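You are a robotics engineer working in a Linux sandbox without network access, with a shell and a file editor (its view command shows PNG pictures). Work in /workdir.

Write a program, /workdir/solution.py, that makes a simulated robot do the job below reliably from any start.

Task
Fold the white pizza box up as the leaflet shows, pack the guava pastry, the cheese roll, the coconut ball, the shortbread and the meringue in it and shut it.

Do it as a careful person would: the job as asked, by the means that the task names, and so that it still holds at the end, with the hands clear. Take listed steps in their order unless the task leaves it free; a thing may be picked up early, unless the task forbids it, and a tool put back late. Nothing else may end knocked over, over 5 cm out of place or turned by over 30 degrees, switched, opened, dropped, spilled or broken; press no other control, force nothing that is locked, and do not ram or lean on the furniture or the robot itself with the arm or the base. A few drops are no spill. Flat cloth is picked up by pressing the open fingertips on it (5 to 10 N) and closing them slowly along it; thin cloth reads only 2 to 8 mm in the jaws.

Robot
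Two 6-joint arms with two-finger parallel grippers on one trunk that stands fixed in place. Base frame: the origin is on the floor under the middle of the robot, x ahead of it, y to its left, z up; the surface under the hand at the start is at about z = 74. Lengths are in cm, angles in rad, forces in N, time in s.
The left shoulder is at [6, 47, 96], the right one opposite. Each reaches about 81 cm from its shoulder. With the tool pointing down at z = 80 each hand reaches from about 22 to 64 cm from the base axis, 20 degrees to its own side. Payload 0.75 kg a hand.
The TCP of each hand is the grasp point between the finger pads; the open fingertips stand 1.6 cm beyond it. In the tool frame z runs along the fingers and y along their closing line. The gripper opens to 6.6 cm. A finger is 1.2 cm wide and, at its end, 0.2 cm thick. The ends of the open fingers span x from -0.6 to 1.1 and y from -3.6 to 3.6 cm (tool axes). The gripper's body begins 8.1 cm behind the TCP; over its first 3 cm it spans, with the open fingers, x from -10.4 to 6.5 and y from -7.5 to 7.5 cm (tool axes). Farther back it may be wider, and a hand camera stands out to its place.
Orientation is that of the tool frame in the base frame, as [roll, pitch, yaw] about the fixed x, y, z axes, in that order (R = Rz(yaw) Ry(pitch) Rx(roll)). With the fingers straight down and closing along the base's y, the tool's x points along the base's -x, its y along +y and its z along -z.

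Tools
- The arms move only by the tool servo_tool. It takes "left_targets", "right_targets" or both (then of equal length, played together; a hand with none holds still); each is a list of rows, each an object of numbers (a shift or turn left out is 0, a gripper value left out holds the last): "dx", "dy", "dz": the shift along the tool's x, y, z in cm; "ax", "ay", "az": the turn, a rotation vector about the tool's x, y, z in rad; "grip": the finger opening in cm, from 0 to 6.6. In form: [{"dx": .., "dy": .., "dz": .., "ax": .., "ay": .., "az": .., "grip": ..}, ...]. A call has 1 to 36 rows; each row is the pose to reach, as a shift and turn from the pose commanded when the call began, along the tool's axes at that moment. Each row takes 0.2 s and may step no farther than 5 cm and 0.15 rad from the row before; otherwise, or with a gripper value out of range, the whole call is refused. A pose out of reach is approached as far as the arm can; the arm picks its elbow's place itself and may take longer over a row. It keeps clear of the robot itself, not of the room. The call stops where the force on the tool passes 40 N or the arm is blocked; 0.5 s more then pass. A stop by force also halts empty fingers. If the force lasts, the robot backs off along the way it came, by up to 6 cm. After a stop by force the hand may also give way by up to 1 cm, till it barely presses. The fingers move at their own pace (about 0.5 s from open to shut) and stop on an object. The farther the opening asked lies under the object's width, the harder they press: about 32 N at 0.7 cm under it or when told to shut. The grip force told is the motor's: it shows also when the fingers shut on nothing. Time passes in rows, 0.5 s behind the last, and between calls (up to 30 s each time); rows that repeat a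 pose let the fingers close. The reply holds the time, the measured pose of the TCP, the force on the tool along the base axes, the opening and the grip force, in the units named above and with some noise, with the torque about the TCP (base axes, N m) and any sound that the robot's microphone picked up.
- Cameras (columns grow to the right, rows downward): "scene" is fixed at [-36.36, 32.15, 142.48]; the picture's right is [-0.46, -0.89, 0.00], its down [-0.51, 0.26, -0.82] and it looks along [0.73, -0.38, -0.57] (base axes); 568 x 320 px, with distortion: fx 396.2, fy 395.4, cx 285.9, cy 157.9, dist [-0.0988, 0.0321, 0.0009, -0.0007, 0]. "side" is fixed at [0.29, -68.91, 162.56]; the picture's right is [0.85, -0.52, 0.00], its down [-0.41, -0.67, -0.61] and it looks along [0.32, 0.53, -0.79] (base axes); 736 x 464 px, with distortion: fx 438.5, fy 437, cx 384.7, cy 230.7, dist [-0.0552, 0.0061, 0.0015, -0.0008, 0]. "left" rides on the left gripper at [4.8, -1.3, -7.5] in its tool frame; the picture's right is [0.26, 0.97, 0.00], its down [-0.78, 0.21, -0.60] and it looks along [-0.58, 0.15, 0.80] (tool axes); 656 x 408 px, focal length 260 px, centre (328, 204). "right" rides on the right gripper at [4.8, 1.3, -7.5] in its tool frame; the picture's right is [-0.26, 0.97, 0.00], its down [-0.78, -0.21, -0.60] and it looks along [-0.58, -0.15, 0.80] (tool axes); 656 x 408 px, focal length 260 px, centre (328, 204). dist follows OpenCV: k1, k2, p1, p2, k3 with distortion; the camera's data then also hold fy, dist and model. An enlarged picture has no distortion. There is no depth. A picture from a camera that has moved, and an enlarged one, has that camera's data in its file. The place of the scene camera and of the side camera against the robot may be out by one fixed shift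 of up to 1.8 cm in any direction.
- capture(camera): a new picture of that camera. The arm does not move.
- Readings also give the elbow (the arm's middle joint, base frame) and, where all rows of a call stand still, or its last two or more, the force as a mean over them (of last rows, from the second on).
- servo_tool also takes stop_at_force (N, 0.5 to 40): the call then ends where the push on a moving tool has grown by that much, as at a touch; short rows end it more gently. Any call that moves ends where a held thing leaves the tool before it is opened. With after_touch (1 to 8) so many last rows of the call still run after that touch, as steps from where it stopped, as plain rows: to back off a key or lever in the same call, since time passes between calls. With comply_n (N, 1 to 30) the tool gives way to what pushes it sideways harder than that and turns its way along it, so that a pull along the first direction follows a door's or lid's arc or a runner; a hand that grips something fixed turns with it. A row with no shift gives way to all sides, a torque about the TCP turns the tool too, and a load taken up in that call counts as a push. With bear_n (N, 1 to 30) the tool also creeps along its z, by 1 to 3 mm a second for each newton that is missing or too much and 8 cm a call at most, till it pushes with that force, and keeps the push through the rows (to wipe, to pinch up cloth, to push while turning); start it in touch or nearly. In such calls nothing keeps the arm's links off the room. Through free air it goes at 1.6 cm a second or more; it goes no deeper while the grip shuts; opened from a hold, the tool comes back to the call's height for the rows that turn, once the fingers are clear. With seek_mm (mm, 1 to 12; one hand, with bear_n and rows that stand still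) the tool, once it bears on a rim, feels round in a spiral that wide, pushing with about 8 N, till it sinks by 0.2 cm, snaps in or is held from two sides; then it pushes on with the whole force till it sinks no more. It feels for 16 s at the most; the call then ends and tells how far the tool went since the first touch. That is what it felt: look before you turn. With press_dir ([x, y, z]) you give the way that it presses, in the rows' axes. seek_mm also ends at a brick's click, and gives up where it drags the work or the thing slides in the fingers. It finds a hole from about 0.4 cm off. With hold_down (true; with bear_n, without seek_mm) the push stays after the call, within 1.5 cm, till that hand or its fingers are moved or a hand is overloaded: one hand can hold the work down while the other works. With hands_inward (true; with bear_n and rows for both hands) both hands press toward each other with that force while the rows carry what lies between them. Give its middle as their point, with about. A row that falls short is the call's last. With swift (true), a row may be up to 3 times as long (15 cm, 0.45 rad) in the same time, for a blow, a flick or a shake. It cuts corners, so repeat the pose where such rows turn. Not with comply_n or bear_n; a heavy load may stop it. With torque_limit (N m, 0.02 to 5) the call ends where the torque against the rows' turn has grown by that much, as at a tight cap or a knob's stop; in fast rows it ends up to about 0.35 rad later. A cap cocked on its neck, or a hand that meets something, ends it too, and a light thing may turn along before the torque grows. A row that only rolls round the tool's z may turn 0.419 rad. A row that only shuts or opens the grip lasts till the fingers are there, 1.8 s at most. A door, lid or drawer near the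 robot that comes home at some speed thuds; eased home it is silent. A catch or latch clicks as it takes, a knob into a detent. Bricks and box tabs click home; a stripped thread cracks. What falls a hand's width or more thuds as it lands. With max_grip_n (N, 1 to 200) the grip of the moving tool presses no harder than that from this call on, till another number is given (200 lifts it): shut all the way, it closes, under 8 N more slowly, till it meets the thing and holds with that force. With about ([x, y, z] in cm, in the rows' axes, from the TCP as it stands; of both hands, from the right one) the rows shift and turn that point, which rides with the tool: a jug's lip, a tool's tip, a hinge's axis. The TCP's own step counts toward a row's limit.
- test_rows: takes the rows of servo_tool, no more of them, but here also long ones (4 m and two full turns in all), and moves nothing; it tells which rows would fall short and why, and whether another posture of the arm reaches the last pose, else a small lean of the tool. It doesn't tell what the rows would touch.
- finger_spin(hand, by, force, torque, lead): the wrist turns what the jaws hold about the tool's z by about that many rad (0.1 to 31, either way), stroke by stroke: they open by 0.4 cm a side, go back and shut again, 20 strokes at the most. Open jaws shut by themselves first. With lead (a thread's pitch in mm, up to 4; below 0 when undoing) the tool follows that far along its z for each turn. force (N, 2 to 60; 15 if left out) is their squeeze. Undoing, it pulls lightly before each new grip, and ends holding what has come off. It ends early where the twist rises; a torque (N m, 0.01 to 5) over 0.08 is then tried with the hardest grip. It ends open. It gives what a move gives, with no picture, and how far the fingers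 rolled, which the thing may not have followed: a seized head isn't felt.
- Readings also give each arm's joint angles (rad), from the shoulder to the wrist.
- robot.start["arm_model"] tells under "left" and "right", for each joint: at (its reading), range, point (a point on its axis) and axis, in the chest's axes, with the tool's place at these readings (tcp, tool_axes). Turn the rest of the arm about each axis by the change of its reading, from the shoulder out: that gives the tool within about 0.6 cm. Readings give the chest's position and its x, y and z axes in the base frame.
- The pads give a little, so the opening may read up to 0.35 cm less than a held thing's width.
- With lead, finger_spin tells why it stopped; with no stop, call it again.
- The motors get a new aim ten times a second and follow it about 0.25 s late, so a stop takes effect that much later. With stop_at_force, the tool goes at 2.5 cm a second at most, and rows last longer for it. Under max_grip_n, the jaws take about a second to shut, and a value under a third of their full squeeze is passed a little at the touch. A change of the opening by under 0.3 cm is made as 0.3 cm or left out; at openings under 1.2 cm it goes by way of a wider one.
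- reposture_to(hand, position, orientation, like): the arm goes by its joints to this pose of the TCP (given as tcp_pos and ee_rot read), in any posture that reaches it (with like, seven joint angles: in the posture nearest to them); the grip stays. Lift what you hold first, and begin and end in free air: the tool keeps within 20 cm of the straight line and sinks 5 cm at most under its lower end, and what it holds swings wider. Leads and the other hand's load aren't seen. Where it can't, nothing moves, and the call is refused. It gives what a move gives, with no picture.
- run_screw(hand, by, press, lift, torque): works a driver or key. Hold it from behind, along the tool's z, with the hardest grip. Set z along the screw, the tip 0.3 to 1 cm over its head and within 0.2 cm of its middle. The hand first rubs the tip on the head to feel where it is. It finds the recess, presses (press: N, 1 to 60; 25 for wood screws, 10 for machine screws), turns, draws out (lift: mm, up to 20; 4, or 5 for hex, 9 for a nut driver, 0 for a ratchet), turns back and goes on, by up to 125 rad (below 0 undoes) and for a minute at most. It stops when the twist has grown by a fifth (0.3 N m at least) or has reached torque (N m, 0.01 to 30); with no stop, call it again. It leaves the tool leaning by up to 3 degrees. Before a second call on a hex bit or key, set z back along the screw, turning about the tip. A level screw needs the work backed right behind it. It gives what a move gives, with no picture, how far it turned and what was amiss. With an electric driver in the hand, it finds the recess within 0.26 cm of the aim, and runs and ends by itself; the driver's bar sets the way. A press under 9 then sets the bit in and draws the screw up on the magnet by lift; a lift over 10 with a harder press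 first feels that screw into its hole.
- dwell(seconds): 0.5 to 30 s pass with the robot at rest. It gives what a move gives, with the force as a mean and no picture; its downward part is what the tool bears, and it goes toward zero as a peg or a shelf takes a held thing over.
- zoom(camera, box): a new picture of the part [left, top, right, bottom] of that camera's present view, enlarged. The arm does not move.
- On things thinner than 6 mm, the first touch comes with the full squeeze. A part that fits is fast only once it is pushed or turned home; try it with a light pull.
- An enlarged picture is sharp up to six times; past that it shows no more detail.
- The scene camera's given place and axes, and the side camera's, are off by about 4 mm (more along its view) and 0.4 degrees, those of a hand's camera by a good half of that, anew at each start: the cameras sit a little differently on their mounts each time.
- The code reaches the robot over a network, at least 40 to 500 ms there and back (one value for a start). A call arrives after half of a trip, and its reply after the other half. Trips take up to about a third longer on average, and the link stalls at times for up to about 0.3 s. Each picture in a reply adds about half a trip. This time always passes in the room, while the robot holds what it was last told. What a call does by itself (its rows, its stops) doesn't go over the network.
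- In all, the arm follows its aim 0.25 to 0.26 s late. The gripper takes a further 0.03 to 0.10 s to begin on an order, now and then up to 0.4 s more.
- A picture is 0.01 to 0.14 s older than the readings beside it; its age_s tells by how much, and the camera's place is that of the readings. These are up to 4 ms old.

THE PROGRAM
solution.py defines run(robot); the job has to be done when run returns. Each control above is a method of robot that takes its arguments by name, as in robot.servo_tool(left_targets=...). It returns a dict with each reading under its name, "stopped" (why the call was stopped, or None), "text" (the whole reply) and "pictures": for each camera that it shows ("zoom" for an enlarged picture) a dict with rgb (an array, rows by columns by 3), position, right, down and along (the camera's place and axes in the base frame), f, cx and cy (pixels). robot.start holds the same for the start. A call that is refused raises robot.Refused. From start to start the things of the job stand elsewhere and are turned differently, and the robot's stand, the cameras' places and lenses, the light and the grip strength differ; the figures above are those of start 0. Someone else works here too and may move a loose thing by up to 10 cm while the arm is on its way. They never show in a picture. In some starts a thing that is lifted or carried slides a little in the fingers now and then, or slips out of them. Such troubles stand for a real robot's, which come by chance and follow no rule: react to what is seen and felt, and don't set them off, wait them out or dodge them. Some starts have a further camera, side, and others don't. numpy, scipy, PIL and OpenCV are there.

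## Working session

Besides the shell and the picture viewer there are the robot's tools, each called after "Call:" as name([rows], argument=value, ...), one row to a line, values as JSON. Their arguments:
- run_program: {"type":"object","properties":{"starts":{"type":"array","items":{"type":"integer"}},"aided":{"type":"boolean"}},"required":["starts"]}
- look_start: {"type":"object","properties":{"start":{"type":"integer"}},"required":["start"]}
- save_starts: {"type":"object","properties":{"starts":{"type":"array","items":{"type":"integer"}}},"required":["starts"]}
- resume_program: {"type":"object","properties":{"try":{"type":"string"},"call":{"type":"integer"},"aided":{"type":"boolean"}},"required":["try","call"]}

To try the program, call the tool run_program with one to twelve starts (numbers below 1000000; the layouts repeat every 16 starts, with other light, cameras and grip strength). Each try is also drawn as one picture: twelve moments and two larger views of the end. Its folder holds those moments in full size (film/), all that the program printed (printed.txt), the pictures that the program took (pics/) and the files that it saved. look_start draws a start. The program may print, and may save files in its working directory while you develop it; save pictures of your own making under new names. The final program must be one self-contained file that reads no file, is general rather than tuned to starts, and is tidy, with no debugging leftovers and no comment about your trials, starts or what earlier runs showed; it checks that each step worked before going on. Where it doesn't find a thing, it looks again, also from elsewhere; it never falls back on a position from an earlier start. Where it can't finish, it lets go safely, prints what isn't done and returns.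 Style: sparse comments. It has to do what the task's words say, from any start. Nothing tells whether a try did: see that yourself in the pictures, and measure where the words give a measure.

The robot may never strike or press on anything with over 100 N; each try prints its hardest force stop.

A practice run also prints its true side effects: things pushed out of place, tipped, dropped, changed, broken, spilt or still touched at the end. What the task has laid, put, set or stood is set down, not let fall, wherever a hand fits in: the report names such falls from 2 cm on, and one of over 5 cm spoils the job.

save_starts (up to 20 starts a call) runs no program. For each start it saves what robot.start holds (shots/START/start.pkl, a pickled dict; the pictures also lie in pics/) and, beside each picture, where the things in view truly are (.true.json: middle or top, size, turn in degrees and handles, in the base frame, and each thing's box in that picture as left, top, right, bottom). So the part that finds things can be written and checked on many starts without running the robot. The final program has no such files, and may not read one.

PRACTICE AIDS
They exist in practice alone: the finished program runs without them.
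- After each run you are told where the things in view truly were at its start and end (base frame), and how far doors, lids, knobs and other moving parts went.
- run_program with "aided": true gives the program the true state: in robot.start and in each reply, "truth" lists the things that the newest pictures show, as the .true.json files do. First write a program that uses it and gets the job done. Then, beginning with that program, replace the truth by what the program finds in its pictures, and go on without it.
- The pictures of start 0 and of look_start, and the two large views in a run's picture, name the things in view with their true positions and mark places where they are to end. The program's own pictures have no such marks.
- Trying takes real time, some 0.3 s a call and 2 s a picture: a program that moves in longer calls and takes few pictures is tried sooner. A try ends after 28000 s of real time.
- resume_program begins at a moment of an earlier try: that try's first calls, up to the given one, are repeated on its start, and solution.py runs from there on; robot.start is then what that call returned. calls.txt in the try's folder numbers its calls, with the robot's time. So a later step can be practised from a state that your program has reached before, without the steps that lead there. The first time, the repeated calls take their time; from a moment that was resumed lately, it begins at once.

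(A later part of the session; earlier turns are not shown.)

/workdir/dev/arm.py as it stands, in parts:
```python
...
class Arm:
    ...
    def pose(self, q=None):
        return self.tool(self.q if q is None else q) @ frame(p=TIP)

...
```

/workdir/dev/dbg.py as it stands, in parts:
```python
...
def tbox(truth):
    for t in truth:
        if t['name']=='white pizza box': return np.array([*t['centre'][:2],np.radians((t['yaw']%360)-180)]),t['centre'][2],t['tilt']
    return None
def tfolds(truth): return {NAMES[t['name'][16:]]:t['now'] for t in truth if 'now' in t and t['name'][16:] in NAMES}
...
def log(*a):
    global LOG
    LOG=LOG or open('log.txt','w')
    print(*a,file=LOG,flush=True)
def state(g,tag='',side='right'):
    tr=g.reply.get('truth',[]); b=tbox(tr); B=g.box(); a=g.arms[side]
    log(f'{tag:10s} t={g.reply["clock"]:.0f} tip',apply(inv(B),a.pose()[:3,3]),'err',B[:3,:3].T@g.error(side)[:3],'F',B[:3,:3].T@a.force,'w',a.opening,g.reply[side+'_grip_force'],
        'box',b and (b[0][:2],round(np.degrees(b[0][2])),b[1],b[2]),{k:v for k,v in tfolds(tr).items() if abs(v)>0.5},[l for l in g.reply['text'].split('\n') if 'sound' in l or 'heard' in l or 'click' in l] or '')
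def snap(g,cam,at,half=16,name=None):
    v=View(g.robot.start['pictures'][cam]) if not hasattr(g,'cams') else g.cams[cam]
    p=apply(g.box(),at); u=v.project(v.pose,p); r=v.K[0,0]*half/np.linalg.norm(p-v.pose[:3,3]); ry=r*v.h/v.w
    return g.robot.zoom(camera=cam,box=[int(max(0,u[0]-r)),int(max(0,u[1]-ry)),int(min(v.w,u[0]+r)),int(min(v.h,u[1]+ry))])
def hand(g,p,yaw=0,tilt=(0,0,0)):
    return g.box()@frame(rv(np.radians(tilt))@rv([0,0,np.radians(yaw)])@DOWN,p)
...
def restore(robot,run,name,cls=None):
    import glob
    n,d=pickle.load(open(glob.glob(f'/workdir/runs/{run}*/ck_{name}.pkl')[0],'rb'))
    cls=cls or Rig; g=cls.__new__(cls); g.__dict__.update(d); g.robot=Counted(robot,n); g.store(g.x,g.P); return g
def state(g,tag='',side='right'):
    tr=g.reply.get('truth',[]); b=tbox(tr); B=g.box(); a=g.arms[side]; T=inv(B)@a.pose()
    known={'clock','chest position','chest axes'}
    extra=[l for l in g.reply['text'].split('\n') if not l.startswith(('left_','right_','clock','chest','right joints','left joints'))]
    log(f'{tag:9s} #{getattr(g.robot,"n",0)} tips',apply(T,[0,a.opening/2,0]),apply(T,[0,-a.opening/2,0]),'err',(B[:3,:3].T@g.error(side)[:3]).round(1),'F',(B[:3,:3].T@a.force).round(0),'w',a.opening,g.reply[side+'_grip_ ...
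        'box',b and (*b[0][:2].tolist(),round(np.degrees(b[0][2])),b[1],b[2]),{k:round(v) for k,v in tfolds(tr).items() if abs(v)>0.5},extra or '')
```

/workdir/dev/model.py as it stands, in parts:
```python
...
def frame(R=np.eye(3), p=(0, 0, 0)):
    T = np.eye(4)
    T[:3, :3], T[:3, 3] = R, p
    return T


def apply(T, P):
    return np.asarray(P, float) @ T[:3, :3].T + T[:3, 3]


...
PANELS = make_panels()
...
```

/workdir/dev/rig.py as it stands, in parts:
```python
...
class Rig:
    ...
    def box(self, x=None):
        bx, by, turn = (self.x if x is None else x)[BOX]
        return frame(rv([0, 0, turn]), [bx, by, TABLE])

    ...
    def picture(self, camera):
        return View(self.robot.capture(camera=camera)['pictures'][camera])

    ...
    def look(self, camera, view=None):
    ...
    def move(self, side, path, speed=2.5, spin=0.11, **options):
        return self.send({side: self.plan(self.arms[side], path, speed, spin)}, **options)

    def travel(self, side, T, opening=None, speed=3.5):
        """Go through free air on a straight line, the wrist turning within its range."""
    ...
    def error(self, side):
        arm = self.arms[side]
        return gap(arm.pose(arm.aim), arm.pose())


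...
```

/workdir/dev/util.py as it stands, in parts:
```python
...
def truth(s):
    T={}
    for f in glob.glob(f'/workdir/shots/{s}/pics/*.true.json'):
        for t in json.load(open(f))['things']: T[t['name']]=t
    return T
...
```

View /workdir/start0/pics/000_side.png

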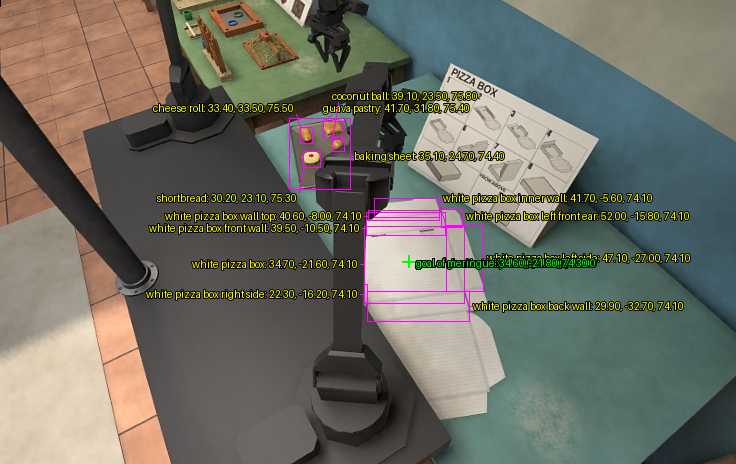

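View /workdir/start0/pics/000_scene.png

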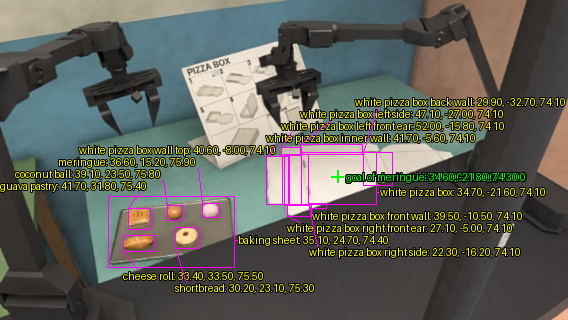

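```bash
cd /workdir; ls runs; cat dev/util.py dev/sheet.py dev/last.sh; sh dev/last.sh; cat shots/0/pics/000_side.true.json | head -c 3500
```

```text
002_start2
003_start6
004_start14
005_start11
005_start4
006_start1
007_start11
008_start11
009_start11
010_start11
011_start11
import json,glob,pickle
import numpy as np, cv2
from PIL import Image
def project(pic,P):
    d=np.asarray(P,float)-np.asarray(pic['position'])
    z=d@np.asarray(pic['along']); z=np.where(z>1e-3,z,1e-3)
    x=d@np.asarray(pic['right'])/z; y=d@np.asarray(pic['down'])/z
    if pic.get('dist') is not None:
        k1,k2,p1,p2,k3=pic['dist']; r=np.minimum(x*x+y*y,2.5); g=1+k1*r+k2*r*r+k3*r**3
        x,y=x*g+2*p1*x*y+p2*(r+2*x*x), y*g+p1*(r+2*y*y)+2*p2*x*y
    return np.stack([pic['cx']+pic['f']*x,pic['cy']+pic.get('fy',pic['f'])*y],-1)
def truth(s):
    T={}
    for f in glob.glob(f'/workdir/shots/{s}/pics/*.true.json'):
        for t in json.load(open(f))['things']: T[t['name']]=t
    return T
def start(s): return pickle.load(open(f'/workdir/shots/{s}/start.pkl','rb'))
def loadpic(base):
    p=json.load(open(base+'.json')); p={k:(np.array(v) if isinstance(v,list) else v) for k,v in p.items()}
    p['rgb']=np.array(Image.open(base+'.png').convert('RGB')); return p
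def boxpose(T):
    b=T['white pizza box']; 
    return np.array(b['centre'][:2]),np.radians(b['yaw']-180)
def rectify(pic,c,th,xr,yr,res,z=74.3,off=-0.5):
    # picture: columns = -Y (box), rows = -X (box)
    X,Y=np.meshgrid(np.arange(xr[1],xr[0],-res),np.arange(yr[1],yr[0],-res),indexing='ij')
    P=np.stack([c[0]+X*np.cos(th)-Y*np.sin(th),c[1]+X*np.sin(th)+Y*np.cos(th),X*0+z],-1)
    uv=(project(pic,P)+off).astype(np.float32)
    return cv2.remap(pic['rgb'],uv[...,0],uv[...,1],cv2.INTER_CUBIC)
import sys,glob,numpy as np,cv2
from PIL import Image
# usage: sheet.py run|last first last cols [width] [crop x0 y0 x1 y1]
run=sys.argv[1]
if run=='last': run=sorted(glob.glob('/workdir/runs/*'))[-1]
elif not run.startswith('runs'): run=sorted(glob.glob(f'/workdir/runs/{run}*'))[-1]
a,b,cols=map(int,sys.argv[2:5]); W=int(sys.argv[5]) if len(sys.argv)>5 else 400
kind=sys.argv[6] if len(sys.argv)>6 else ''
fs=[f for f in sorted(glob.glob(run+'/pics/*.png')) if a<=int(f.split('/')[-1].split('_')[0])<=b and (kind in('','all') or kind in f.split('/')[-1])]
ims=[]
for f in fs:
    im=np.array(Image.open(f).convert('RGB'))
    if len(sys.argv)>7 and 'zoom' not in f: x0,y0,x1,y1=map(int,sys.argv[7:11]); im=im[y0:y1,x0:x1]
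    im=cv2.resize(im,(W,int(W*.62)),interpolation=cv2.INTER_AREA); cv2.putText(im,f.split('/')[-1][:-4],(3,14),0,0.5,(255,255,0),1); ims.append(im)
while len(ims)%cols: ims.append(ims[0]*0)
Image.fromarray(np.vstack([np.hstack(ims[i:i+cols]) for i in range(0,len(ims),cols)])).save('/workdir/v.png')
cd /workdir; d=$(ls -d runs/* | tail -1); echo $d; date +%T; grep -v '^True\|^mount' $d/log.txt | cut -c1-${1:-260}
runs/011_start11
06:31:06
touch     #14 tips [10.38  0.11  0.61] [16.94  0.1   0.03] err [0.1 0.1 0.2] F [-6. -4.  3.] w 6.59 0.0 box (42.0, -26.5, -12, 74.1, 0) {} 
push      #15 tips [ 9.12 -0.12  0.57] [15.68 -0.18  0.05] err [ 0.6 -0.1  0.2] F [10.  5. -1.] w 6.59 0.0 box (41.7, -26.5, -11, 74.2, 0) {} 
press     #16 tips [ 9.32 -0.16  0.33] [15.75 -0.19 -0.02] err [ 0.5 -0.2  1. ] F [ 1. -2. 15.] w 6.44 0.0 box (41.7, -26.5, -11, 74.2, 0) {} 
close     #17 tips [ 9.8  -0.13  0.28] [15.7  -0.16  0.02] err [ 0.8 -0.1  0.9] F [ 5.  1. 11.] w 5.9 5.7 box (41.8, -26.5, -11, 74.1, 0) {} 
close     #18 tips [ 9.8  -0.13  0.28] [15.7  -0.16  0.02] err [ 0.8 -0.1  0.9] F [ 4.  1. 12.] w 5.9 5.2 box (41.8, -26.5, -11, 74.1, 0) {} 
tilt-2    #19 tips [ 9.82 -0.12  0.3 ] [15.72 -0.16  0.18] err [ 0.8 -0.1  0.9] F [8. 3. 6.] w 5.9 5.5 box (41.8, -26.5, -11, 74.1, 0) {'side+': 2} 
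tilt0     #20 tips [ 9.78 -0.16  0.25] [15.68 -0.2   0.31] err [ 0.7 -0.2  0.9] F [7. 2. 7.] w 5.9 5.0 box (41.8, -26.5, -11, 74.1, 0) {'side+': 4} 
tilt3     #21 tips [ 9.79 -0.14  0.29] [15.65 -0.18  0.69] err [ 0.7 -0.2  0.9] F [7. 2. 5.] w 5.87 4.8 box (41.8, -26.5, -11, 74.1, 0) {'side+': 8} 
tilt6     #22 tips [10.35  0.34  0.34] [14.21  0.34  0.8 ] err [0.3 0.3 0.9] F [1. 0. 3.] w 3.89 0.1 box (42.0, -26.4, -11, 74.1, 0) {} 
tilt12    #23 tips [11.86  0.33  0.36] [12.28  0.33  0.46] err [0.1 0.3 0.6] F [ 0.  0. -0.] w 0.43 0.0 box (42.9, -26.2, -13, 74.1, 0) {} 
tilt20    #24 tips [12.3   0.24  0.26] [12.3   0.24  0.26] err [0.3 0.2 0.8] F [3. 2. 5.] w 0.0 13.3 box (43.1, -26.2, -13, 74.1, 0) {} 
tilt30    #25 tips [12.51  0.33  0.31] [12.51  0.33  0.31] err [0.5 0.3 0.9] F [2. 2. 3.] w 0.0 13.0 box (43.2, -26.1, -13, 74.1, 0) {} 
open      #27 tips [8.42 0.14 0.41] [14.15  0.11  3.67] err [-0.   0.1 -0.2] F [ 4.  4. -5.] w 6.59 0.1 box (39.6, -25.8, -11, 74.1, 0) {} 
up        #30 tips [10.17 -0.03  7.91] [16.76 -0.04  7.88] err [-0.1 -0.  -0.1] F [-8. -5.  0.] w 6.59 0.1 box (39.6, -25.8, -11, 74.1, 0) {} 
96.2725281715393
{"time_s": 0.0, "things": [{"name": "white pizza box", "centre": [34.7, -21.6, 74.1], "size": [22.3, 19.3, 0.3], "yaw": 157.0, "tilt": 0, "foot_top_z": [74.0, 74.3], "box": [364, 226, 464, 303]}, {"name": "guava pastry", "centre": [41.7, 31.8, 75.4], "size": [4.8, 4.8, 2.1], "yaw": 167.0, "tilt": 0, "foot_top_z": [74.4, 76.5], "box": [323, 121, 342, 137]}, {"name": "white pizza box inside", "top": [34.6, -21.8, 74.3], "size": [19.6, 15.6], "yaw": 157.0}, {"name": "cheese roll", "centre": [33.4, 33.5, 75.5], "size": [2.9, 6.7, 2.2], "yaw": 167.0, "tilt": 0, "foot_top_z": [74.4, 76.6], "box": [300, 127, 312, 143]}, {"name": "coconut ball", "centre":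 [39.1, 23.5, 75.8], "size": [3.8, 3.8, 2.9], "yaw": 162.0, "tilt": 0, "foot_top_z": [74.4, 77.3], "box": [332, 139, 344, 151]}, {"name": "shortbread", "centre": [30.2, 23.1, 75.3], "size": [5.2, 5.2, 1.8], "yaw": 162.0, "tilt": 0, "foot_top_z": [74.4, 76.2], "box": [303, 151, 320, 167]}, {"name": "meringue", "centre": [36.6, 15.2, 75.9], "size": [4.2, 4.2, 3.0], "yaw": 164.0, "tilt": 0, "foot_top_z": [74.4, 77.4]}, {"name": "white pizza box wall top", "centre": [40.6, -8.0, 74.1], "moves": "turns", "axis": [0.92, -0.4, 0.0], "pivot": [40.5, -8.4, 74.1], "now": -0.0, "shut_open": [90.0, 0.0], "box": [368, 210, 439, 220]}, {"name": "white pizza box front wall", "centre": [39.5, -10.5, 74.1], "moves": "turns", "axis": [0.92, -0.4, 0.0], "pivot": [38.5, -12.8, 74.1], "now": -0.0, "shut_open": [90.0, 0.0], "box": [366, 212, 445, 235]}, {"name": "white pizza box inner wall", "centre": [41.7, -5.6, 74.1], "handles": [[42.3, -4.1, 74.1]], "moves": "turns", "axis": [0.92, -0.4, 0.0], "pivot": [40.7, -7.7, 74.1], "now": 0.0, "shut_open": [90.0, 0.0], "box": [374, 198, 439, 217]}, {"name": "white pizza box right front ear", "centre": [27.1, -5.0, 74.1], "handles": [[28.4, -3.1, 74.1]], "moves": "turns", "axis": [0.92, -0.4, 0.0], "pivot": [25.9, -7.7, 74.1], "now": -0.0, "shut_open": [90.0, 0.0]}, {"name": "baking sheet", "centre": [35.1, 24.7, 74.4], "size": [18.0, 28.0, 0.9], "yaw": 163.0, "tilt": 0, "foot_top_z": [74.0, 74.9], "box": [289, 118, 350, 189]}, {"name": "white pizza box right side", "centre": [22.3, -16.2, 74.1], "moves": "turns", "axis": [0.4, 0.92, 0.0], "pivot": [24.5, -17.2, 74.1], "now": 0.0, "shut_open": [90.0, 0.0], "box": [364, 284, 367, 303]}, {"name": "white pizza box left front ear", "centre": [52.0, -15.8, 74.1], "handles": [[52.0, -13.3, 74.1]], "moves":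 "turns", "axis": [0.92, -0.4, 0.0], "pivot": [50.9, -18.5, 74.1], "now": -0.0, "shut_open": [90.0, 0.0], "box": [441, 209, 462, 227]}, {"name": "white pizza box left side", "centre": [47.1, -27.0, 74.1], "moves": "turns", "axis": [-0.4, -0.92, 0.0], "pivot": [44.9, -26.1, 74.1], "now": 0.0, "shut_open": [90.0, 0.0], "box": [446, 225, 483, 291]}, {"name": "white pizza box back wall", "centre": [29.9, -32.7, 74.1], "moves": "turns", "axis": [-0.92, 0.4, 0.0], "pivot": [30.9, -30.5, 74.1], "now": -0.0, "shut_open": [90.0, 0.0], "box": [367, 291, 469, 321]}]}
```

```bash
cd /workdir; cat > solution.py <<'E'
import sys; sys.path.insert(0,'/workdir/dev')
from dbg import *
def run(robot):
    g=restore(robot,'009','a'); t0=time.time()
    def pinch(a,w,xin=10.3,z=0.28,y=0,grip=None):
        R=rv([0,-np.radians(a),0]); p=np.array([xin,y,z])+R@[w/2,0,0]
        return hand(g,p,90,(0,-a,0)),w if grip is None else grip
    g.move('right',[pinch(-5,6.6,z=0.4),pinch(-5,6.6,z=0.4,xin=8.5)],0.4); state(g,'push')
    g.move('right',[pinch(-3.5,6.6,z=-2,xin=9.1)],0.5); state(g,'press'); 
    g.move('right',[pinch(-3.5,6.6,z=-2,xin=9.2,grip=0)]*3,0.4,0.02,max_grip_n=11); state(g,'close')
    for a in(2,6,12,20,30,42):
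        w=g.arms['right'].opening
        g.move('right',[pinch(a,w,z=-1.7,xin=9.1+(6.6-w)/2,grip=0)],0.4,0.04); state(g,f'tilt{a}'); 
    snap(g,'side',[13,0,3]); g.picture('right')
    w=g.arms['right'].opening
    g.move('right',[pinch(42,w,z=0,xin=9.1+(6.6-w)/2,grip=0)]); state(g,'ease')
    g.move('right',[pinch(42,6.6,z=0.6,xin=9.2,grip=6.6)]*3); state(g,'open')
    g.move('right',[pinch(0,6.6,z=0.8,xin=9.8)]); state(g,'back'); g.picture('right'); 
    g.robot.dwell(seconds=5); g.move('right',[pinch(0,6.6,z=0.8,xin=9.8)]); state(g,'wait')
    log(time.time()-t0)
E
```

```text
(no output)
```

Call:
resume_program(try="009_start11", call=13, aided=true)

```text
start 11: the program ran to its end; ended at 53 s after 17 calls; force stops 1, the hardest at 40 N; side effects: none; picture: runs/012_start11/film.png
truly, at the start (base frame, cm): white pizza box middle [42.0, -26.5, 74.1], turned 168.0 degrees; guava pastry middle [40.4, 18.2, 75.4], turned -109.0 degrees; white pizza box inside top [42.0, -26.6, 74.3], turned 168.0 degrees; cheese roll middle [37.8, 10.2, 75.5], turned -109.0 degrees; coconut ball middle [48.4, 14.8, 75.8], turned -114.0 degrees; shortbread middle [47.8, 5.9, 75.3], turned -114.0 degrees; meringue middle [56.3, 11.3, 75.9], turned -112.0 degrees; white pizza box right front ear middle [31.2, -11.8, 74.1], turned to -0.0 degrees (shut 90.0, open 0.0); white pizza box right side middle [28.7, -23.8, 74.1], turned to 0.0 degrees (shut 90.0, open 0.0); white pizza box front wall middle [44.5, -14.6, 74.1], turned to -0.0 degrees (shut 90.0, open 0.0); white pizza box wall top middle [45.0, -12.0, 74.1], turned to -0.0 degrees (shut 90.0, open 0.0); white pizza box inner wall middle [45.5, -9.3, 74.1], turned to 0.0 degrees (shut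 90.0, open 0.0); baking sheet middle [46.7, 10.9, 74.4], turned -113.0 degrees; white pizza box right back ear middle [26.3, -35.5, 74.1], turned to 0.0 degrees (shut 90.0, open 0.0); white pizza box back wall middle [39.6, -38.3, 74.1], turned to -0.0 degrees (shut 90.0, open 0.0); white pizza box left front ear middle [57.8, -17.2, 74.1], turned to -0.0 degrees (shut 90.0, open 0.0)
truly, at the end (base frame, cm): white pizza box middle [41.2, -26.6, 74.1], turned 171.0 degrees; guava pastry middle [40.4, 18.2, 75.4], turned -109.0 degrees; white pizza box inside top [41.2, -26.8, 74.3], turned 171.0 degrees; cheese roll middle [37.8, 10.2, 75.5], turned -109.0 degrees; coconut ball middle [48.4, 14.8, 75.8], turned -114.0 degrees; shortbread middle [47.8, 5.9, 75.3], turned -114.0 degrees; meringue middle [56.3, 11.3, 75.9], turned -112.0 degrees; white pizza box left side middle [54.6, -28.8, 74.2], turned to 0.1 degrees (shut 90.0, open 0.0); white pizza box left back ear middle [52.7, -40.6, 74.2], turned to 0.2 degrees (shut 90.0, open 0.0); white pizza box left front ear middle [56.6, -16.7, 74.2], turned to 0.2 degrees (shut 90.0, open 0.0); white pizza box back wall middle [39.3, -38.5, 74.1], turned to 0.0 degrees (shut 90.0, open 0.0); white pizza box front wall middle [43.2, -14.7, 74.2], turned to 0.1 degrees (shut 90.0, open 0.0); white pizza box wall top middle [43.6, -12.0, 74.2], turned to -0.0 degrees (shut 90.0, open 0.0); white pizza box inner wall middle [44.0, -9.3, 74.2], turned to -0.0 degrees (shut 90.0, open 0.0); white pizza box left lid wing middle [49.8, -52.3, 74.2], turned to 0.1 degrees (shut 90.0, open 0.0); leaflet middle [80.8, -35.9, 87.3], turned -84.0 degrees
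truly, parts that move: white pizza box right front ear turns from 90 (shut) to 0 (open) degrees: -0 at the start, -0 to -0 on the way, -0 at the end; white pizza box right side turns from 90 (shut) to 0 (open) degrees: 0 at the start, 0 to 0 on the way, 0 at the end; white pizza box front wall turns from 90 (shut) to 0 (open) degrees: -0 at the start, -0 to 0.1 on the way, 0.1 at the end; white pizza box wall top turns from 90 (shut) to 0 (open) degrees: -0 at the start, -0 to -0 on the way, -0 at the end; white pizza box inner wall turns from 90 (shut) to 0 (open) degrees: 0 at the start, 0 to 0 on the way, -0 at the end; white pizza box right back ear turns from 90 (shut) to 0 (open) degrees: 0 at the start, 0 to 0 on the way, 0 at the end; white pizza box back wall turns from 90 (shut) to 0 (open) degrees: -0 at the start, -0 to 0.1 on the way, 0 at the end; white pizza box left front ear turns from 90 (shut) to 0 (open) degrees: -0 at the start, -0 to 0.2 on the way, 0.2 at the end
stopped stopped in row 6 (right hand): the force on the tool passed its limit at 40 N (the readings are from after the stop); the commanded pose is now the measured one []
```

```bash
cd /workdir; sh dev/last.sh
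```

```text
runs/012_start11
06:34:17
push      #14 tips [ 9.09 -0.13  0.55] [15.66 -0.18  0.03] err [ 0.6 -0.2  0.2] F [11.  4. -1.] w 6.59 0.0 box (41.7, -26.5, -11, 74.2, 0) {} 
press     #15 tips [ 9.33 -0.12  0.5 ] [15.62 -0.19  0.06] err [0. 0. 0.] F [ 2.  2. -2.] w 6.3 0.0 box (41.6, -26.5, -11, 74.2, 0) {} ['stops so far: 1, the hardest at 40 N', 'stopped in row 6 (right hand): the force on the tool passed its limit at 40 N (the 
close     #16 tips [10.63  0.09  0.22] [15.59  0.08  0.02] err [0.6 0.1 2.3] F [-7. -5. 29.] w 4.97 10.9 box (41.6, -26.5, -11, 74.1, 0) {'side+': 1} ['stops so far: 1, the hardest at 40 N']
tilt2     #17 tips [10.81  0.15  0.23] [15.73  0.16  0.53] err [0.9 0.2 2. ] F [ 1.  1. 16.] w 4.93 10.4 box (41.8, -26.4, -10, 74.1, 0) {'side+': 7} ['stops so far: 1, the hardest at 40 N']
tilt6     #18 tips [10.83  0.15  0.28] [15.69  0.16  0.94] err [0.9 0.2 2.1] F [ 0. -0. 17.] w 4.9 9.6 box (41.8, -26.4, -10, 74.1, 0) {'side+': 11} ['stops so far: 1, the hardest at 40 N']
tilt12    #19 tips [12.06  0.43  0.32] [14.51  0.45  0.94] err [0.9 0.4 1.8] F [ 1. -0.  9.] w 2.52 0.0 box (43.1, -26.4, -10, 74.1, 0) {} ['stops so far: 1, the hardest at 40 N']
tilt20    #20 tips [13.19  0.44  0.31] [13.19  0.44  0.31] err [0.9 0.4 1.6] F [0. 2. 9.] w 0.0 18.4 box (44.2, -26.6, -10, 74.1, 0) {} ['stops so far: 1, the hardest at 40 N']
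tilt30    #21 tips [13.49  0.51  0.29] [13.49  0.51  0.29] err [1.1 0.5 2. ] F [-3. -1. 15.] w 0.0 18.1 box (44.5, -26.5, -11, 74.1, 0) {} ['stops so far: 1, the hardest at 40 N']
tilt42    #22 tips [13.62  0.6   0.3 ] [13.62  0.6   0.3 ] err [1.2 0.6 2. ] F [-2. -0. 15.] w 0.0 18.0 box (44.7, -26.4, -11, 74.1, 0) {} ['stops so far: 1, the hardest at 40 N']
ease      #25 tips [12.87  0.13  0.38] [12.87  0.13  0.38] err [0.5 0.1 0.4] F [ 5.  6. -3.] w 0.0 18.1 box (44.0, -26.7, -11, 74.1, 0) {} ['stops so far: 1, the hardest at 40 N']
open      #26 tips [ 9.54 -0.14  0.59] [14.38 -0.13  5.06] err [ 0.3 -0.1  0. ] F [ 5.  3. -6.] w 6.59 0.0 box (41.3, -26.6, -9, 74.1, 0) {} ['stops so far: 1, the hardest at 40 N']
back      #27 tips [10.06 -0.3   0.85] [16.65 -0.3   0.96] err [ 0.3 -0.3  0.1] F [-9. -5.  2.] w 6.59 0.1 box (41.2, -26.6, -9, 74.1, 0) {} ['stops so far: 1, the hardest at 40 N']
wait      #30 tips [10.18 -0.3   0.86] [16.77 -0.3   0.98] err [ 0.4 -0.3  0.1] F [-6. -3.  2.] w 6.59 0.1 box (41.2, -26.6, -9, 74.1, 0) {} ['stops so far: 1, the hardest at 40 N']
64.81986737251282
```

```bash
cd /workdir; cat >> dev/dbg.py <<'E'
def state(g,tag='',side='right'):
    tr=g.reply.get('truth',[]); b=tbox(tr); B=g.box(); a=g.arms[side]; T=inv(B)@a.pose()
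    extra=[l[:70] for l in g.reply['text'].split('\n') if not l.startswith(('left_','right_','clock','chest','right joints','left joints','stops so far'))]
    log(f'{tag:9s} #{getattr(g.robot,"n",0)} t{g.reply["clock"]:.0f} tips',apply(T,[0.,a.opening/2,0]),apply(T,[0.,-a.opening/2,0]),'err',(B[:3,:3].T@g.error(side)[:3]).round(1),'F',(B[:3,:3].T@a.force).round(0),'w',a.opening,g.reply[side+'_grip_force'],
        'box',b and (*b[0][:2].tolist(),round(np.degrees(b[0][2])),b[1],b[2]),{k:round(v) for k,v in tfolds(tr).items() if abs(v)>0.5},extra or '')
def pinch(g,c,u,a,w,back=0.5,z=0.28,grip=None,yaw=None,roll=0):
    """inner tip 'back' behind crease point c, outward direction u, tilt a"""
    u=np.array([*u,0.]); R=rv(np.cross(u,UP)*np.radians(a))
    p=np.array([*c,z])-back*u+R@u*w/2
    yaw=(0 if abs(u[1])>0.5 else 90) if yaw is None else yaw
    return g.box()@frame(R@rv(u*np.radians(roll))@rv([0,0,np.radians(yaw)])@DOWN,p),w if grip is None else grip
E
cat > solution.py <<'E'
import sys; sys.path.insert(0,'/workdir/dev')
from dbg import *
def run(robot):
    g=restore(robot,'009','a'); t0=time.time()
    P=lambda *a,**k: pinch(g,(13,9.32),(0,1),*a,**k)
    g.move('right',[(g.arms['right'].pose()@frame(p=[0,0,-3]),None)])
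    g.travel('right',*P(-5,6.6,back=0,z=4)); g.look('right'); state(g,'over')
    g.move('right',[P(-5,6.6,back=0,z=1),P(-5,6.6,back=0,z=0.4),P(-5,6.6,back=1.4,z=0.4)],0.6); state(g,'push')
    g.move('right',[P(-2.5,6.6,back=1.1,z=-0.9)],0.3); state(g,'press'); 
    g.move('right',[P(-2.5,6.6,back=1.1,z=-0.9,grip=0)]*3,0.4,0.02,max_grip_n=5); state(g,'close')
    for a in(2,6,12,20,30,42):
        w=g.arms['right'].opening
        g.move('right',[P(a,w,z=-0.9,back=1.1-(6.6-w)/2,grip=0)],0.4,0.04); state(g,f'tilt{a}'); 
        if g.arms['right'].opening<5: break
    snap(g,'side',[13,9,3]); g.picture('right')
    w=g.arms['right'].opening
    g.move('right',[P(a,w,z=0.6,back=0.8,grip=0)]); state(g,'ease')
    g.move('right',[P(a,6.6,z=0.6,back=0.6,grip=6.6)]*3); state(g,'open')
    g.move('right',[P(a,6.6,z=3,back=0)]); state(g,'back'); g.picture('right'); 
    g.robot.dwell(seconds=5); g.move('right',[P(a,6.6,z=3,back=0)]); state(g,'wait')
    log(time.time()-t0)
E
```

```text
(no output)
```

Call:
resume_program(try="009_start11", call=13, aided=true)

```text
start 11: the program crashed; ended at 26 s after 1 calls; force stops 0; side effects: none; picture: runs/013_start11/film.png
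truly, at the start (base frame, cm): white pizza box middle [42.0, -26.5, 74.1], turned 168.0 degrees; guava pastry middle [40.4, 18.2, 75.4], turned -109.0 degrees; white pizza box inside top [42.0, -26.6, 74.3], turned 168.0 degrees; cheese roll middle [37.8, 10.2, 75.5], turned -109.0 degrees; coconut ball middle [48.4, 14.8, 75.8], turned -114.0 degrees; shortbread middle [47.8, 5.9, 75.3], turned -114.0 degrees; meringue middle [56.3, 11.3, 75.9], turned -112.0 degrees; white pizza box right front ear middle [31.2, -11.8, 74.1], turned to -0.0 degrees (shut 90.0, open 0.0); white pizza box right side middle [28.7, -23.8, 74.1], turned to 0.0 degrees (shut 90.0, open 0.0); white pizza box front wall middle [44.5, -14.6, 74.1], turned to -0.0 degrees (shut 90.0, open 0.0); white pizza box wall top middle [45.0, -12.0, 74.1], turned to -0.0 degrees (shut 90.0, open 0.0); white pizza box inner wall middle [45.5, -9.3, 74.1], turned to 0.0 degrees (shut 90.0, open 0.0); baking sheet middle [46.7, 10.9, 74.4], turned -113.0 degrees; white pizza box right back ear middle [26.3, -35.5, 74.1], turned to 0.0 degrees (shut 90.0, open 0.0); white pizza box back wall middle [39.6, -38.3, 74.1], turned to -0.0 degrees (shut 90.0, open 0.0); white pizza box left front ear middle [57.8, -17.2, 74.1], turned to -0.0 degrees (shut 90.0, open 0.0)
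truly, at the end (base frame, cm): white pizza box middle [42.0, -26.5, 74.1], turned 168.0 degrees; guava pastry middle [40.4, 18.2, 75.4], turned -109.0 degrees; white pizza box inside top [42.0, -26.6, 74.3], turned 168.0 degrees; cheese roll middle [37.8, 10.2, 75.5], turned -109.0 degrees; coconut ball middle [48.4, 14.8, 75.8], turned -114.0 degrees; shortbread middle [47.8, 5.9, 75.3], turned -114.0 degrees; meringue middle [56.3, 11.3, 75.9], turned -112.0 degrees; white pizza box left side middle [55.3, -29.2, 74.1], turned to 0.0 degrees (shut 90.0, open 0.0); white pizza box left front ear middle [57.8, -17.2, 74.1], turned to -0.0 degrees (shut 90.0, open 0.0); white pizza box left back ear middle [52.9, -41.0, 74.1], turned to 0.0 degrees (shut 90.0, open 0.0); white pizza box front wall middle [44.5, -14.6, 74.1], turned to -0.0 degrees (shut 90.0, open 0.0); white pizza box back wall middle [39.6, -38.3, 74.1], turned to -0.0 degrees (shut 90.0, open 0.0); white pizza box wall top middle [45.0, -12.0, 74.1], turned to -0.0 degrees (shut 90.0, open 0.0); white pizza box inner wall middle [45.5, -9.3, 74.1], turned to 0.0 degrees (shut 90.0, open 0.0); white pizza box left lid wing middle [49.5, -52.5, 74.1], turned to 0.0 degrees (shut 90.0, open 0.0); leaflet middle [80.8, -35.9, 87.3], turned -84.0 degrees
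truly, parts that move: white pizza box right front ear turns from 90 (shut) to 0 (open) degrees: -0 at the start, -0 to -0 on the way, -0 at the end; white pizza box right side turns from 90 (shut) to 0 (open) degrees: 0 at the start, 0 to 0 on the way, 0 at the end; white pizza box front wall turns from 90 (shut) to 0 (open) degrees: -0 at the start, -0 to -0 on the way, -0 at the end; white pizza box wall top turns from 90 (shut) to 0 (open) degrees: -0 at the start, -0 to -0 on the way, -0 at the end; white pizza box inner wall turns from 90 (shut) to 0 (open) degrees: 0 at the start, 0 to 0 on the way, 0 at the end; white pizza box right back ear turns from 90 (shut) to 0 (open) degrees: 0 at the start, 0 to 0 on the way, 0 at the end; white pizza box back wall turns from 90 (shut) to 0 (open) degrees: -0 at the start, -0 to -0 on the way, -0 at the end; white pizza box left front ear turns from 90 (shut) to 0 (open) degrees: -0 at the start, -0 to -0 on the way, -0 at the end
Traceback (most recent call last):
  File "solution.py", line 7, in run
    g.travel('right',*P(-5,6.6,back=0,z=4)); g.look('right'); state(g,'over')
    ~~~~~~~~^^^^^^^^^^^^^^^^^^^^^^^^^^^^^^^
  File "/workdir/dev/rig.py", line 258, in travel
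    raise OutOfReach(f'{side} hand: {T[:3, 3].round(1)}')
rig.OutOfReach: right hand: [ 56.4 -16.3  77.7]
```

```bash
cd /workdir; sh dev/last.sh
```

```text
runs/013_start11
06:36:11grep: runs/013_start11/log.txt: No such file or directory
```

```bash
cd /workdir/dev; cat > lay.py <<'E'
from util import *
import sys
from model import PANELS
im=np.full((4*300,4*400,3),255,np.uint8)
for s in range(16):
    T=truth(s); b=T['white pizza box']; sh=T.get('baking sheet'); lf=T.get('leaflet')
    print(s,'box',b['centre'][:2],round(b['yaw']%360-180),'sheet',sh and (sh['centre'][:2],sh['yaw']),'leaf',lf and (lf['centre'],lf['yaw'],lf['size']),[n for n in T if not n.startswith('white') and n not in('baking sheet','leaflet','guava pastry','cheese roll','coconut ball','shortbread','meringue')])
    o=np.array([s%4*400+190,s//4*300+270])
    px=lambda P:(o+np.c_[-np.array(P)[:,1],-np.array(P)[:,0]]*2.4).astype(np.int32)
    def poly(c,yaw,pts,col):
        a=np.radians(yaw); R=np.array([[np.cos(a),-np.sin(a)],[np.sin(a),np.cos(a)]])
        cv2.polylines(im,[px(np.array(pts)@R.T+c[:2])],True,col,1,cv2.LINE_AA)
    rect=lambda t:np.array([[1,1],[1,-1],[-1,-1],[-1,1]])*np.array(t['size'][:2])/2
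    for n,v in PANELS.items(): poly(b['centre'],b['yaw']-180,v[3],(0,0,0))
    for n,t in T.items():
        if not n.startswith('white') and 'centre' in t and 'size' in t: poly(t['centre'],t['yaw'],rect(t),(200,0,0) if n!='leaflet' else (0,0,200))
    for sy in(47,-47):
        cv2.circle(im,tuple(px([[6,sy]])[0].tolist()),3,(0,150,0),-1); cv2.ellipse(im,tuple(px([[6,sy]])[0].tolist()),(int(58*2.4),)*2,0,180,360,(0,150,0),1)
    cv2.putText(im,str(s),(int(o[0]-180),int(o[1]-240)),0,0.7,(0,0,0),2)
Image.fromarray(im).save('/workdir/v.png')
E
python lay.py
```

```text
0 box [34.7, -21.6] -23 sheet ([35.1, 24.7], 163.0) leaf None []
1 box [35.5, -13.8] -11 sheet None leaf None []
2 box [33.9, -20.3] 7 sheet ([43.2, 12.2], 67.0) leaf None []
3 box [34.3, -25.3] 14 sheet ([45.4, 16.7], -44.0) leaf None []
4 box [43.6, -21.5] -24 sheet ([39.9, 14.8], -170.0) leaf None []
5 box [37.7, -28.2] 10 sheet ([39.8, 11.9], -169.0) leaf None []
6 box [39.6, -26.8] 2 sheet None leaf None []
7 box [36.3, -27.1] -14 sheet ([50.4, 10.8], -134.0) leaf None []
8 box [43.4, -13.2] 2 sheet None leaf None []
9 box [30.7, -36.4] 10 sheet ([46.0, 11.9], -96.0) leaf None []
10 box [42.1, -28.5] -12 sheet None leaf None ['cage roof']
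11 box [42.0, -26.5] -12 sheet ([46.7, 10.9], -113.0) leaf None []
12 box [36.8, -26.3] -25 sheet None leaf None ['cage roof']
13 box [28.2, -24.5] 8 sheet ([37.4, 15.1], 105.0) leaf ([62.2, -31.3, 87.3], -84.0, [42.0, 19.3, 26.5]) []
14 box [37.0, -30.1] 11 sheet ([51.4, 2.7], 68.0) leaf None []
15 box [44.9, -23.0] -7 sheet ([53.8, 20.0], -59.0) leaf None []
```

View /workdir/v.png

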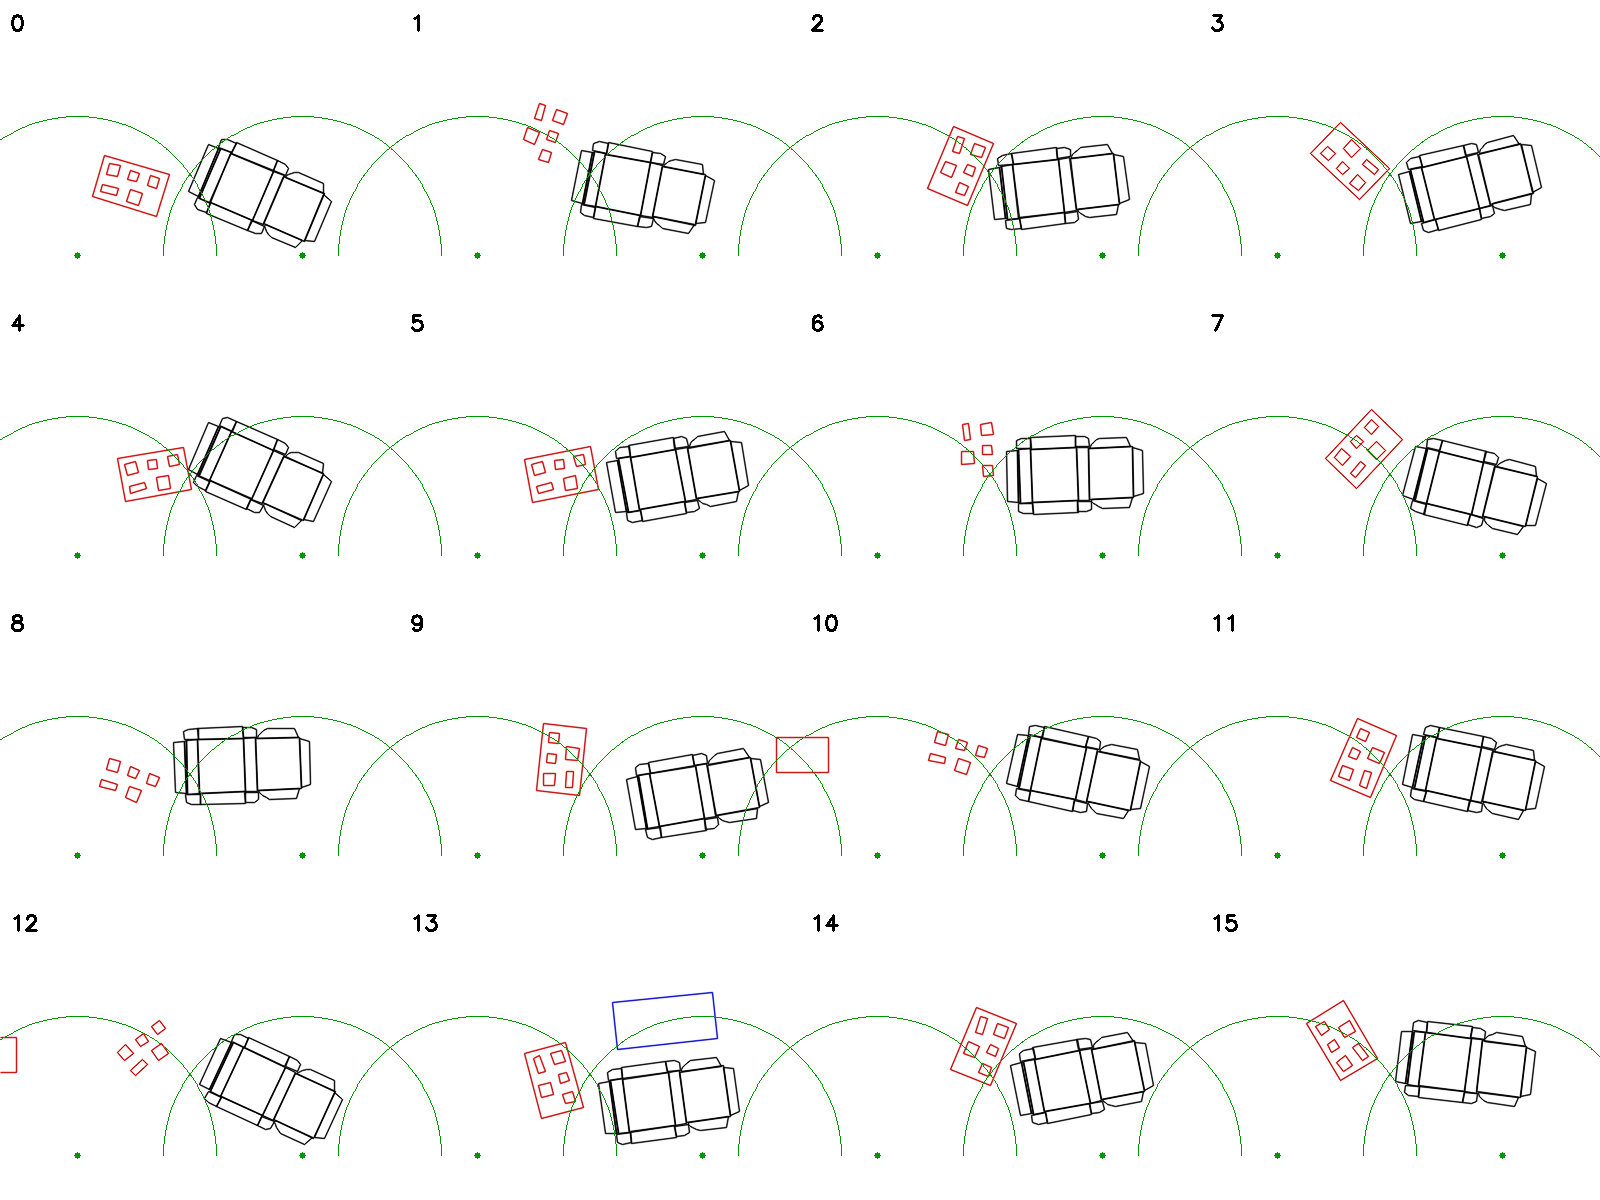

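```bash
cd /workdir; sed -i 's/pinch(g,(13,9.32),(0,1)/pinch(g,(13.8,-9.32),(0,-1)/; s/\[13,9,3\]/[13,-9,3]/; s/back=1.4/back=1.75/; s/back=1.1/back=1.45/g' solution.py
```

```text
(no output)
```

Call:
resume_program(try="009_start11", call=13, aided=true)

```text
start 11: the program ran to its end; ended at 56 s after 18 calls; force stops 0; side effects: none; picture: runs/014_start11/film.png
truly, at the start (base frame, cm): white pizza box middle [42.0, -26.5, 74.1], turned 168.0 degrees; guava pastry middle [40.4, 18.2, 75.4], turned -109.0 degrees; white pizza box inside top [42.0, -26.6, 74.3], turned 168.0 degrees; cheese roll middle [37.8, 10.2, 75.5], turned -109.0 degrees; coconut ball middle [48.4, 14.8, 75.8], turned -114.0 degrees; shortbread middle [47.8, 5.9, 75.3], turned -114.0 degrees; meringue middle [56.3, 11.3, 75.9], turned -112.0 degrees; white pizza box right front ear middle [31.2, -11.8, 74.1], turned to -0.0 degrees (shut 90.0, open 0.0); white pizza box right side middle [28.7, -23.8, 74.1], turned to 0.0 degrees (shut 90.0, open 0.0); white pizza box front wall middle [44.5, -14.6, 74.1], turned to -0.0 degrees (shut 90.0, open 0.0); white pizza box wall top middle [45.0, -12.0, 74.1], turned to -0.0 degrees (shut 90.0, open 0.0); white pizza box inner wall middle [45.5, -9.3, 74.1], turned to 0.0 degrees (shut 90.0, open 0.0); baking sheet middle [46.7, 10.9, 74.4], turned -113.0 degrees; white pizza box right back ear middle [26.3, -35.5, 74.1], turned to 0.0 degrees (shut 90.0, open 0.0); white pizza box back wall middle [39.6, -38.3, 74.1], turned to -0.0 degrees (shut 90.0, open 0.0); white pizza box left front ear middle [57.8, -17.2, 74.1], turned to -0.0 degrees (shut 90.0, open 0.0)
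truly, at the end (base frame, cm): white pizza box middle [42.4, -26.5, 74.2], turned 169.0 degrees; guava pastry middle [40.4, 18.2, 75.4], turned -109.0 degrees; white pizza box inside top [42.4, -26.6, 74.3], turned 169.0 degrees; cheese roll middle [37.8, 10.2, 75.5], turned -109.0 degrees; coconut ball middle [48.4, 14.8, 75.8], turned -114.0 degrees; shortbread middle [47.8, 5.9, 75.3], turned -114.0 degrees; meringue middle [56.3, 11.3, 75.9], turned -112.0 degrees; white pizza box left back ear middle [53.4, -40.8, 74.2], turned to 1.5 degrees (shut 90.0, open 0.0); white pizza box left lid wing middle [50.2, -52.4, 74.2], turned to 0.0 degrees (shut 90.0, open 0.0); white pizza box left side middle [55.7, -29.1, 74.2], turned to -0.0 degrees (shut 90.0, open 0.0); white pizza box back wall middle [40.1, -38.3, 74.2], turned to 0.0 degrees (shut 90.0, open 0.0); white pizza box lid middle [37.9, -49.7, 74.2], turned to -0.0 degrees (shut 90.0, open 0.0); white pizza box left front ear middle [58.0, -17.0, 74.2], turned to 0.0 degrees (shut 90.0, open 0.0); white pizza box lid flap middle [35.8, -60.6, 74.2], turned to -0.0 degrees (shut 90.0, open 0.0); leaflet middle [80.8, -35.9, 87.3], turned -84.0 degrees; white pizza box right back ear middle [26.8, -35.7, 74.2], turned to 0.0 degrees (shut 90.0, open 0.0)
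truly, parts that move: white pizza box right front ear turns from 90 (shut) to 0 (open) degrees: -0 at the start, -0 to -0 on the way, -0 at the end; white pizza box right side turns from 90 (shut) to 0 (open) degrees: 0 at the start, 0 to 0 on the way, 0 at the end; white pizza box front wall turns from 90 (shut) to 0 (open) degrees: -0 at the start, -0 to -0 on the way, 0 at the end; white pizza box wall top turns from 90 (shut) to 0 (open) degrees: -0 at the start, -0 to -0 on the way, -0 at the end; white pizza box inner wall turns from 90 (shut) to 0 (open) degrees: 0 at the start, 0 to 0 on the way, 0 at the end; white pizza box right back ear turns from 90 (shut) to 0 (open) degrees: 0 at the start, 0 to 0 on the way, 0 at the end; white pizza box back wall turns from 90 (shut) to 0 (open) degrees: -0 at the start, -0 to 0.1 on the way, 0 at the end; white pizza box left front ear turns from 90 (shut) to 0 (open) degrees: -0 at the start, -0 to -0 on the way, 0 at the end
```

```bash
cd /workdir; sh dev/last.sh
```

```text
runs/014_start11
06:37:44
over      #16 t30 tips [13.54 -9.21  3.59] [ 13.54 -15.77   2.98] err [-0.2  0.2 -0.4] F [ 8.  3. -4.] w 6.59 0.0 box (42.0, -26.5, -12, 74.1, 0) {} 
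push      #17 t33 tips [14.01 -8.75  0.63] [ 13.85 -15.31   0.08] err [ 0.1 -1.2  0.2] F [-10.  -8.   7.] w 6.59 0.1 box (42.0, -26.5, -12, 74.1, 0) {} 
press     #18 t34 tips [14.03 -8.77  0.26] [ 13.87 -15.35  -0.02] err [ 0.2 -0.9  1.2] F [-17.  -7.  23.] w 6.59 0.1 box (42.0, -26.5, -12, 74.1, 0) {} 
close     #19 t40 tips [14.05 -8.78  0.27] [ 13.89 -15.33  -0.01] err [ 0.2 -0.9  1.2] F [-17.  -9.  24.] w 6.55 5.8 box (42.0, -26.5, -12, 74.2, 0) {} 
tilt2     #20 t42 tips [14.42 -8.46  0.28] [ 14.37 -14.62   0.43] err [ 0.6 -0.4  1.1] F [-9. -6. 16.] w 6.16 5.1 box (42.3, -26.4, -11, 74.2, 0) {'bear+': 3} 
tilt6     #21 t43 tips [14.43 -8.48  0.28] [ 14.39 -14.58   0.86] err [ 0.6 -0.4  1.1] F [-10.  -6.  16.] w 6.12 5.4 box (42.4, -26.4, -11, 74.2, 0) {'bear+': 7} 
tilt12    #22 t44 tips [14.43 -8.45  0.3 ] [ 14.39 -14.4    1.53] err [ 0.6 -0.3  1.2] F [-9. -6. 14.] w 6.08 4.4 box (42.4, -26.4, -11, 74.2, 0) {'bear+': 14} 
tilt20    #23 t46 tips [14.38 -8.7   0.34] [ 14.36 -12.4    1.64] err [0.6 0.4 0.8] F [-1. -2.  8.] w 3.92 0.1 box (42.4, -26.6, -11, 74.2, 0) {'bear+': 2} 
ease      #26 t47 tips [13.66 -9.28  0.76] [ 13.65 -11.31   1.49] err [-0.1  0.1 -0.1] F [-1. -2. -3.] w 2.16 0.0 box (42.3, -26.7, -12, 74.1, 0) {'bear+': 2} 
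open      #27 t48 tips [13.83 -8.67  0.44] [ 13.83 -14.87   2.68] err [ 0.   0.  -0.2] F [ 8.  5. -4.] w 6.59 0.0 box (42.4, -26.5, -11, 74.2, 0) {'bear+': 2} 
back      #28 t49 tips [13.85 -9.25  2.83] [ 13.86 -15.46   5.04] err [ 0.1  0.1 -0.2] F [ 8.  4. -3.] w 6.59 0.0 box (42.4, -26.5, -11, 74.2, 0) {'bear+': 2} 
wait      #31 t56 tips [13.79 -9.31  2.91] [ 13.8  -15.52   5.12] err [-0.   0.  -0.1] F [ 6.  3. -4.] w 6.59 0.1 box (42.4, -26.5, -11, 74.2, 0) {'bear+': 2} 
41.28737950325012
```

```bash
cd /workdir; sed -i 's/{k:round(v) for k,v in tfolds(tr).items() if abs(v)>0.5},extra or/{k:round(v,1) for k,v in tfolds(tr).items() if abs(v)>0.25},extra or/' dev/dbg.py
cat > solution.py <<'E'
import sys; sys.path.insert(0,'/workdir/dev')
from dbg import *
def run(robot):
    g=restore(robot,'009','a'); t0=time.time()
    P=lambda *a,**k: pinch(g,(11.15,0),(1,0),*a,**k)
    g.move('right',[P(-5,6.6,back=0.8,z=0.4),P(-5,6.6,back=2.6,z=0.4)],0.4); state(g,'push')
    g.move('right',[P(-3,6.6,back=2.1,z=-1.2)],0.25); state(g,'press'); 
    g.move('right',[P(-3,6.6,back=2.1,z=-1.5,grip=0)],0.4,0.02,max_grip_n=8); state(g,'close')
    for a in(-1,1,3,4,5,5,6,7,8,9,10,12,14,17,20):
        w=g.arms['right'].opening
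        g.move('right',[P(a,w,z=-1.5,back=2.1-(6.6-w)/2,grip=0)],0.4,0.04); state(g,f'tilt{a}'); 
        if g.arms['right'].opening<4.5: break
    log(time.time()-t0)
E
```

```text
(no output)
```

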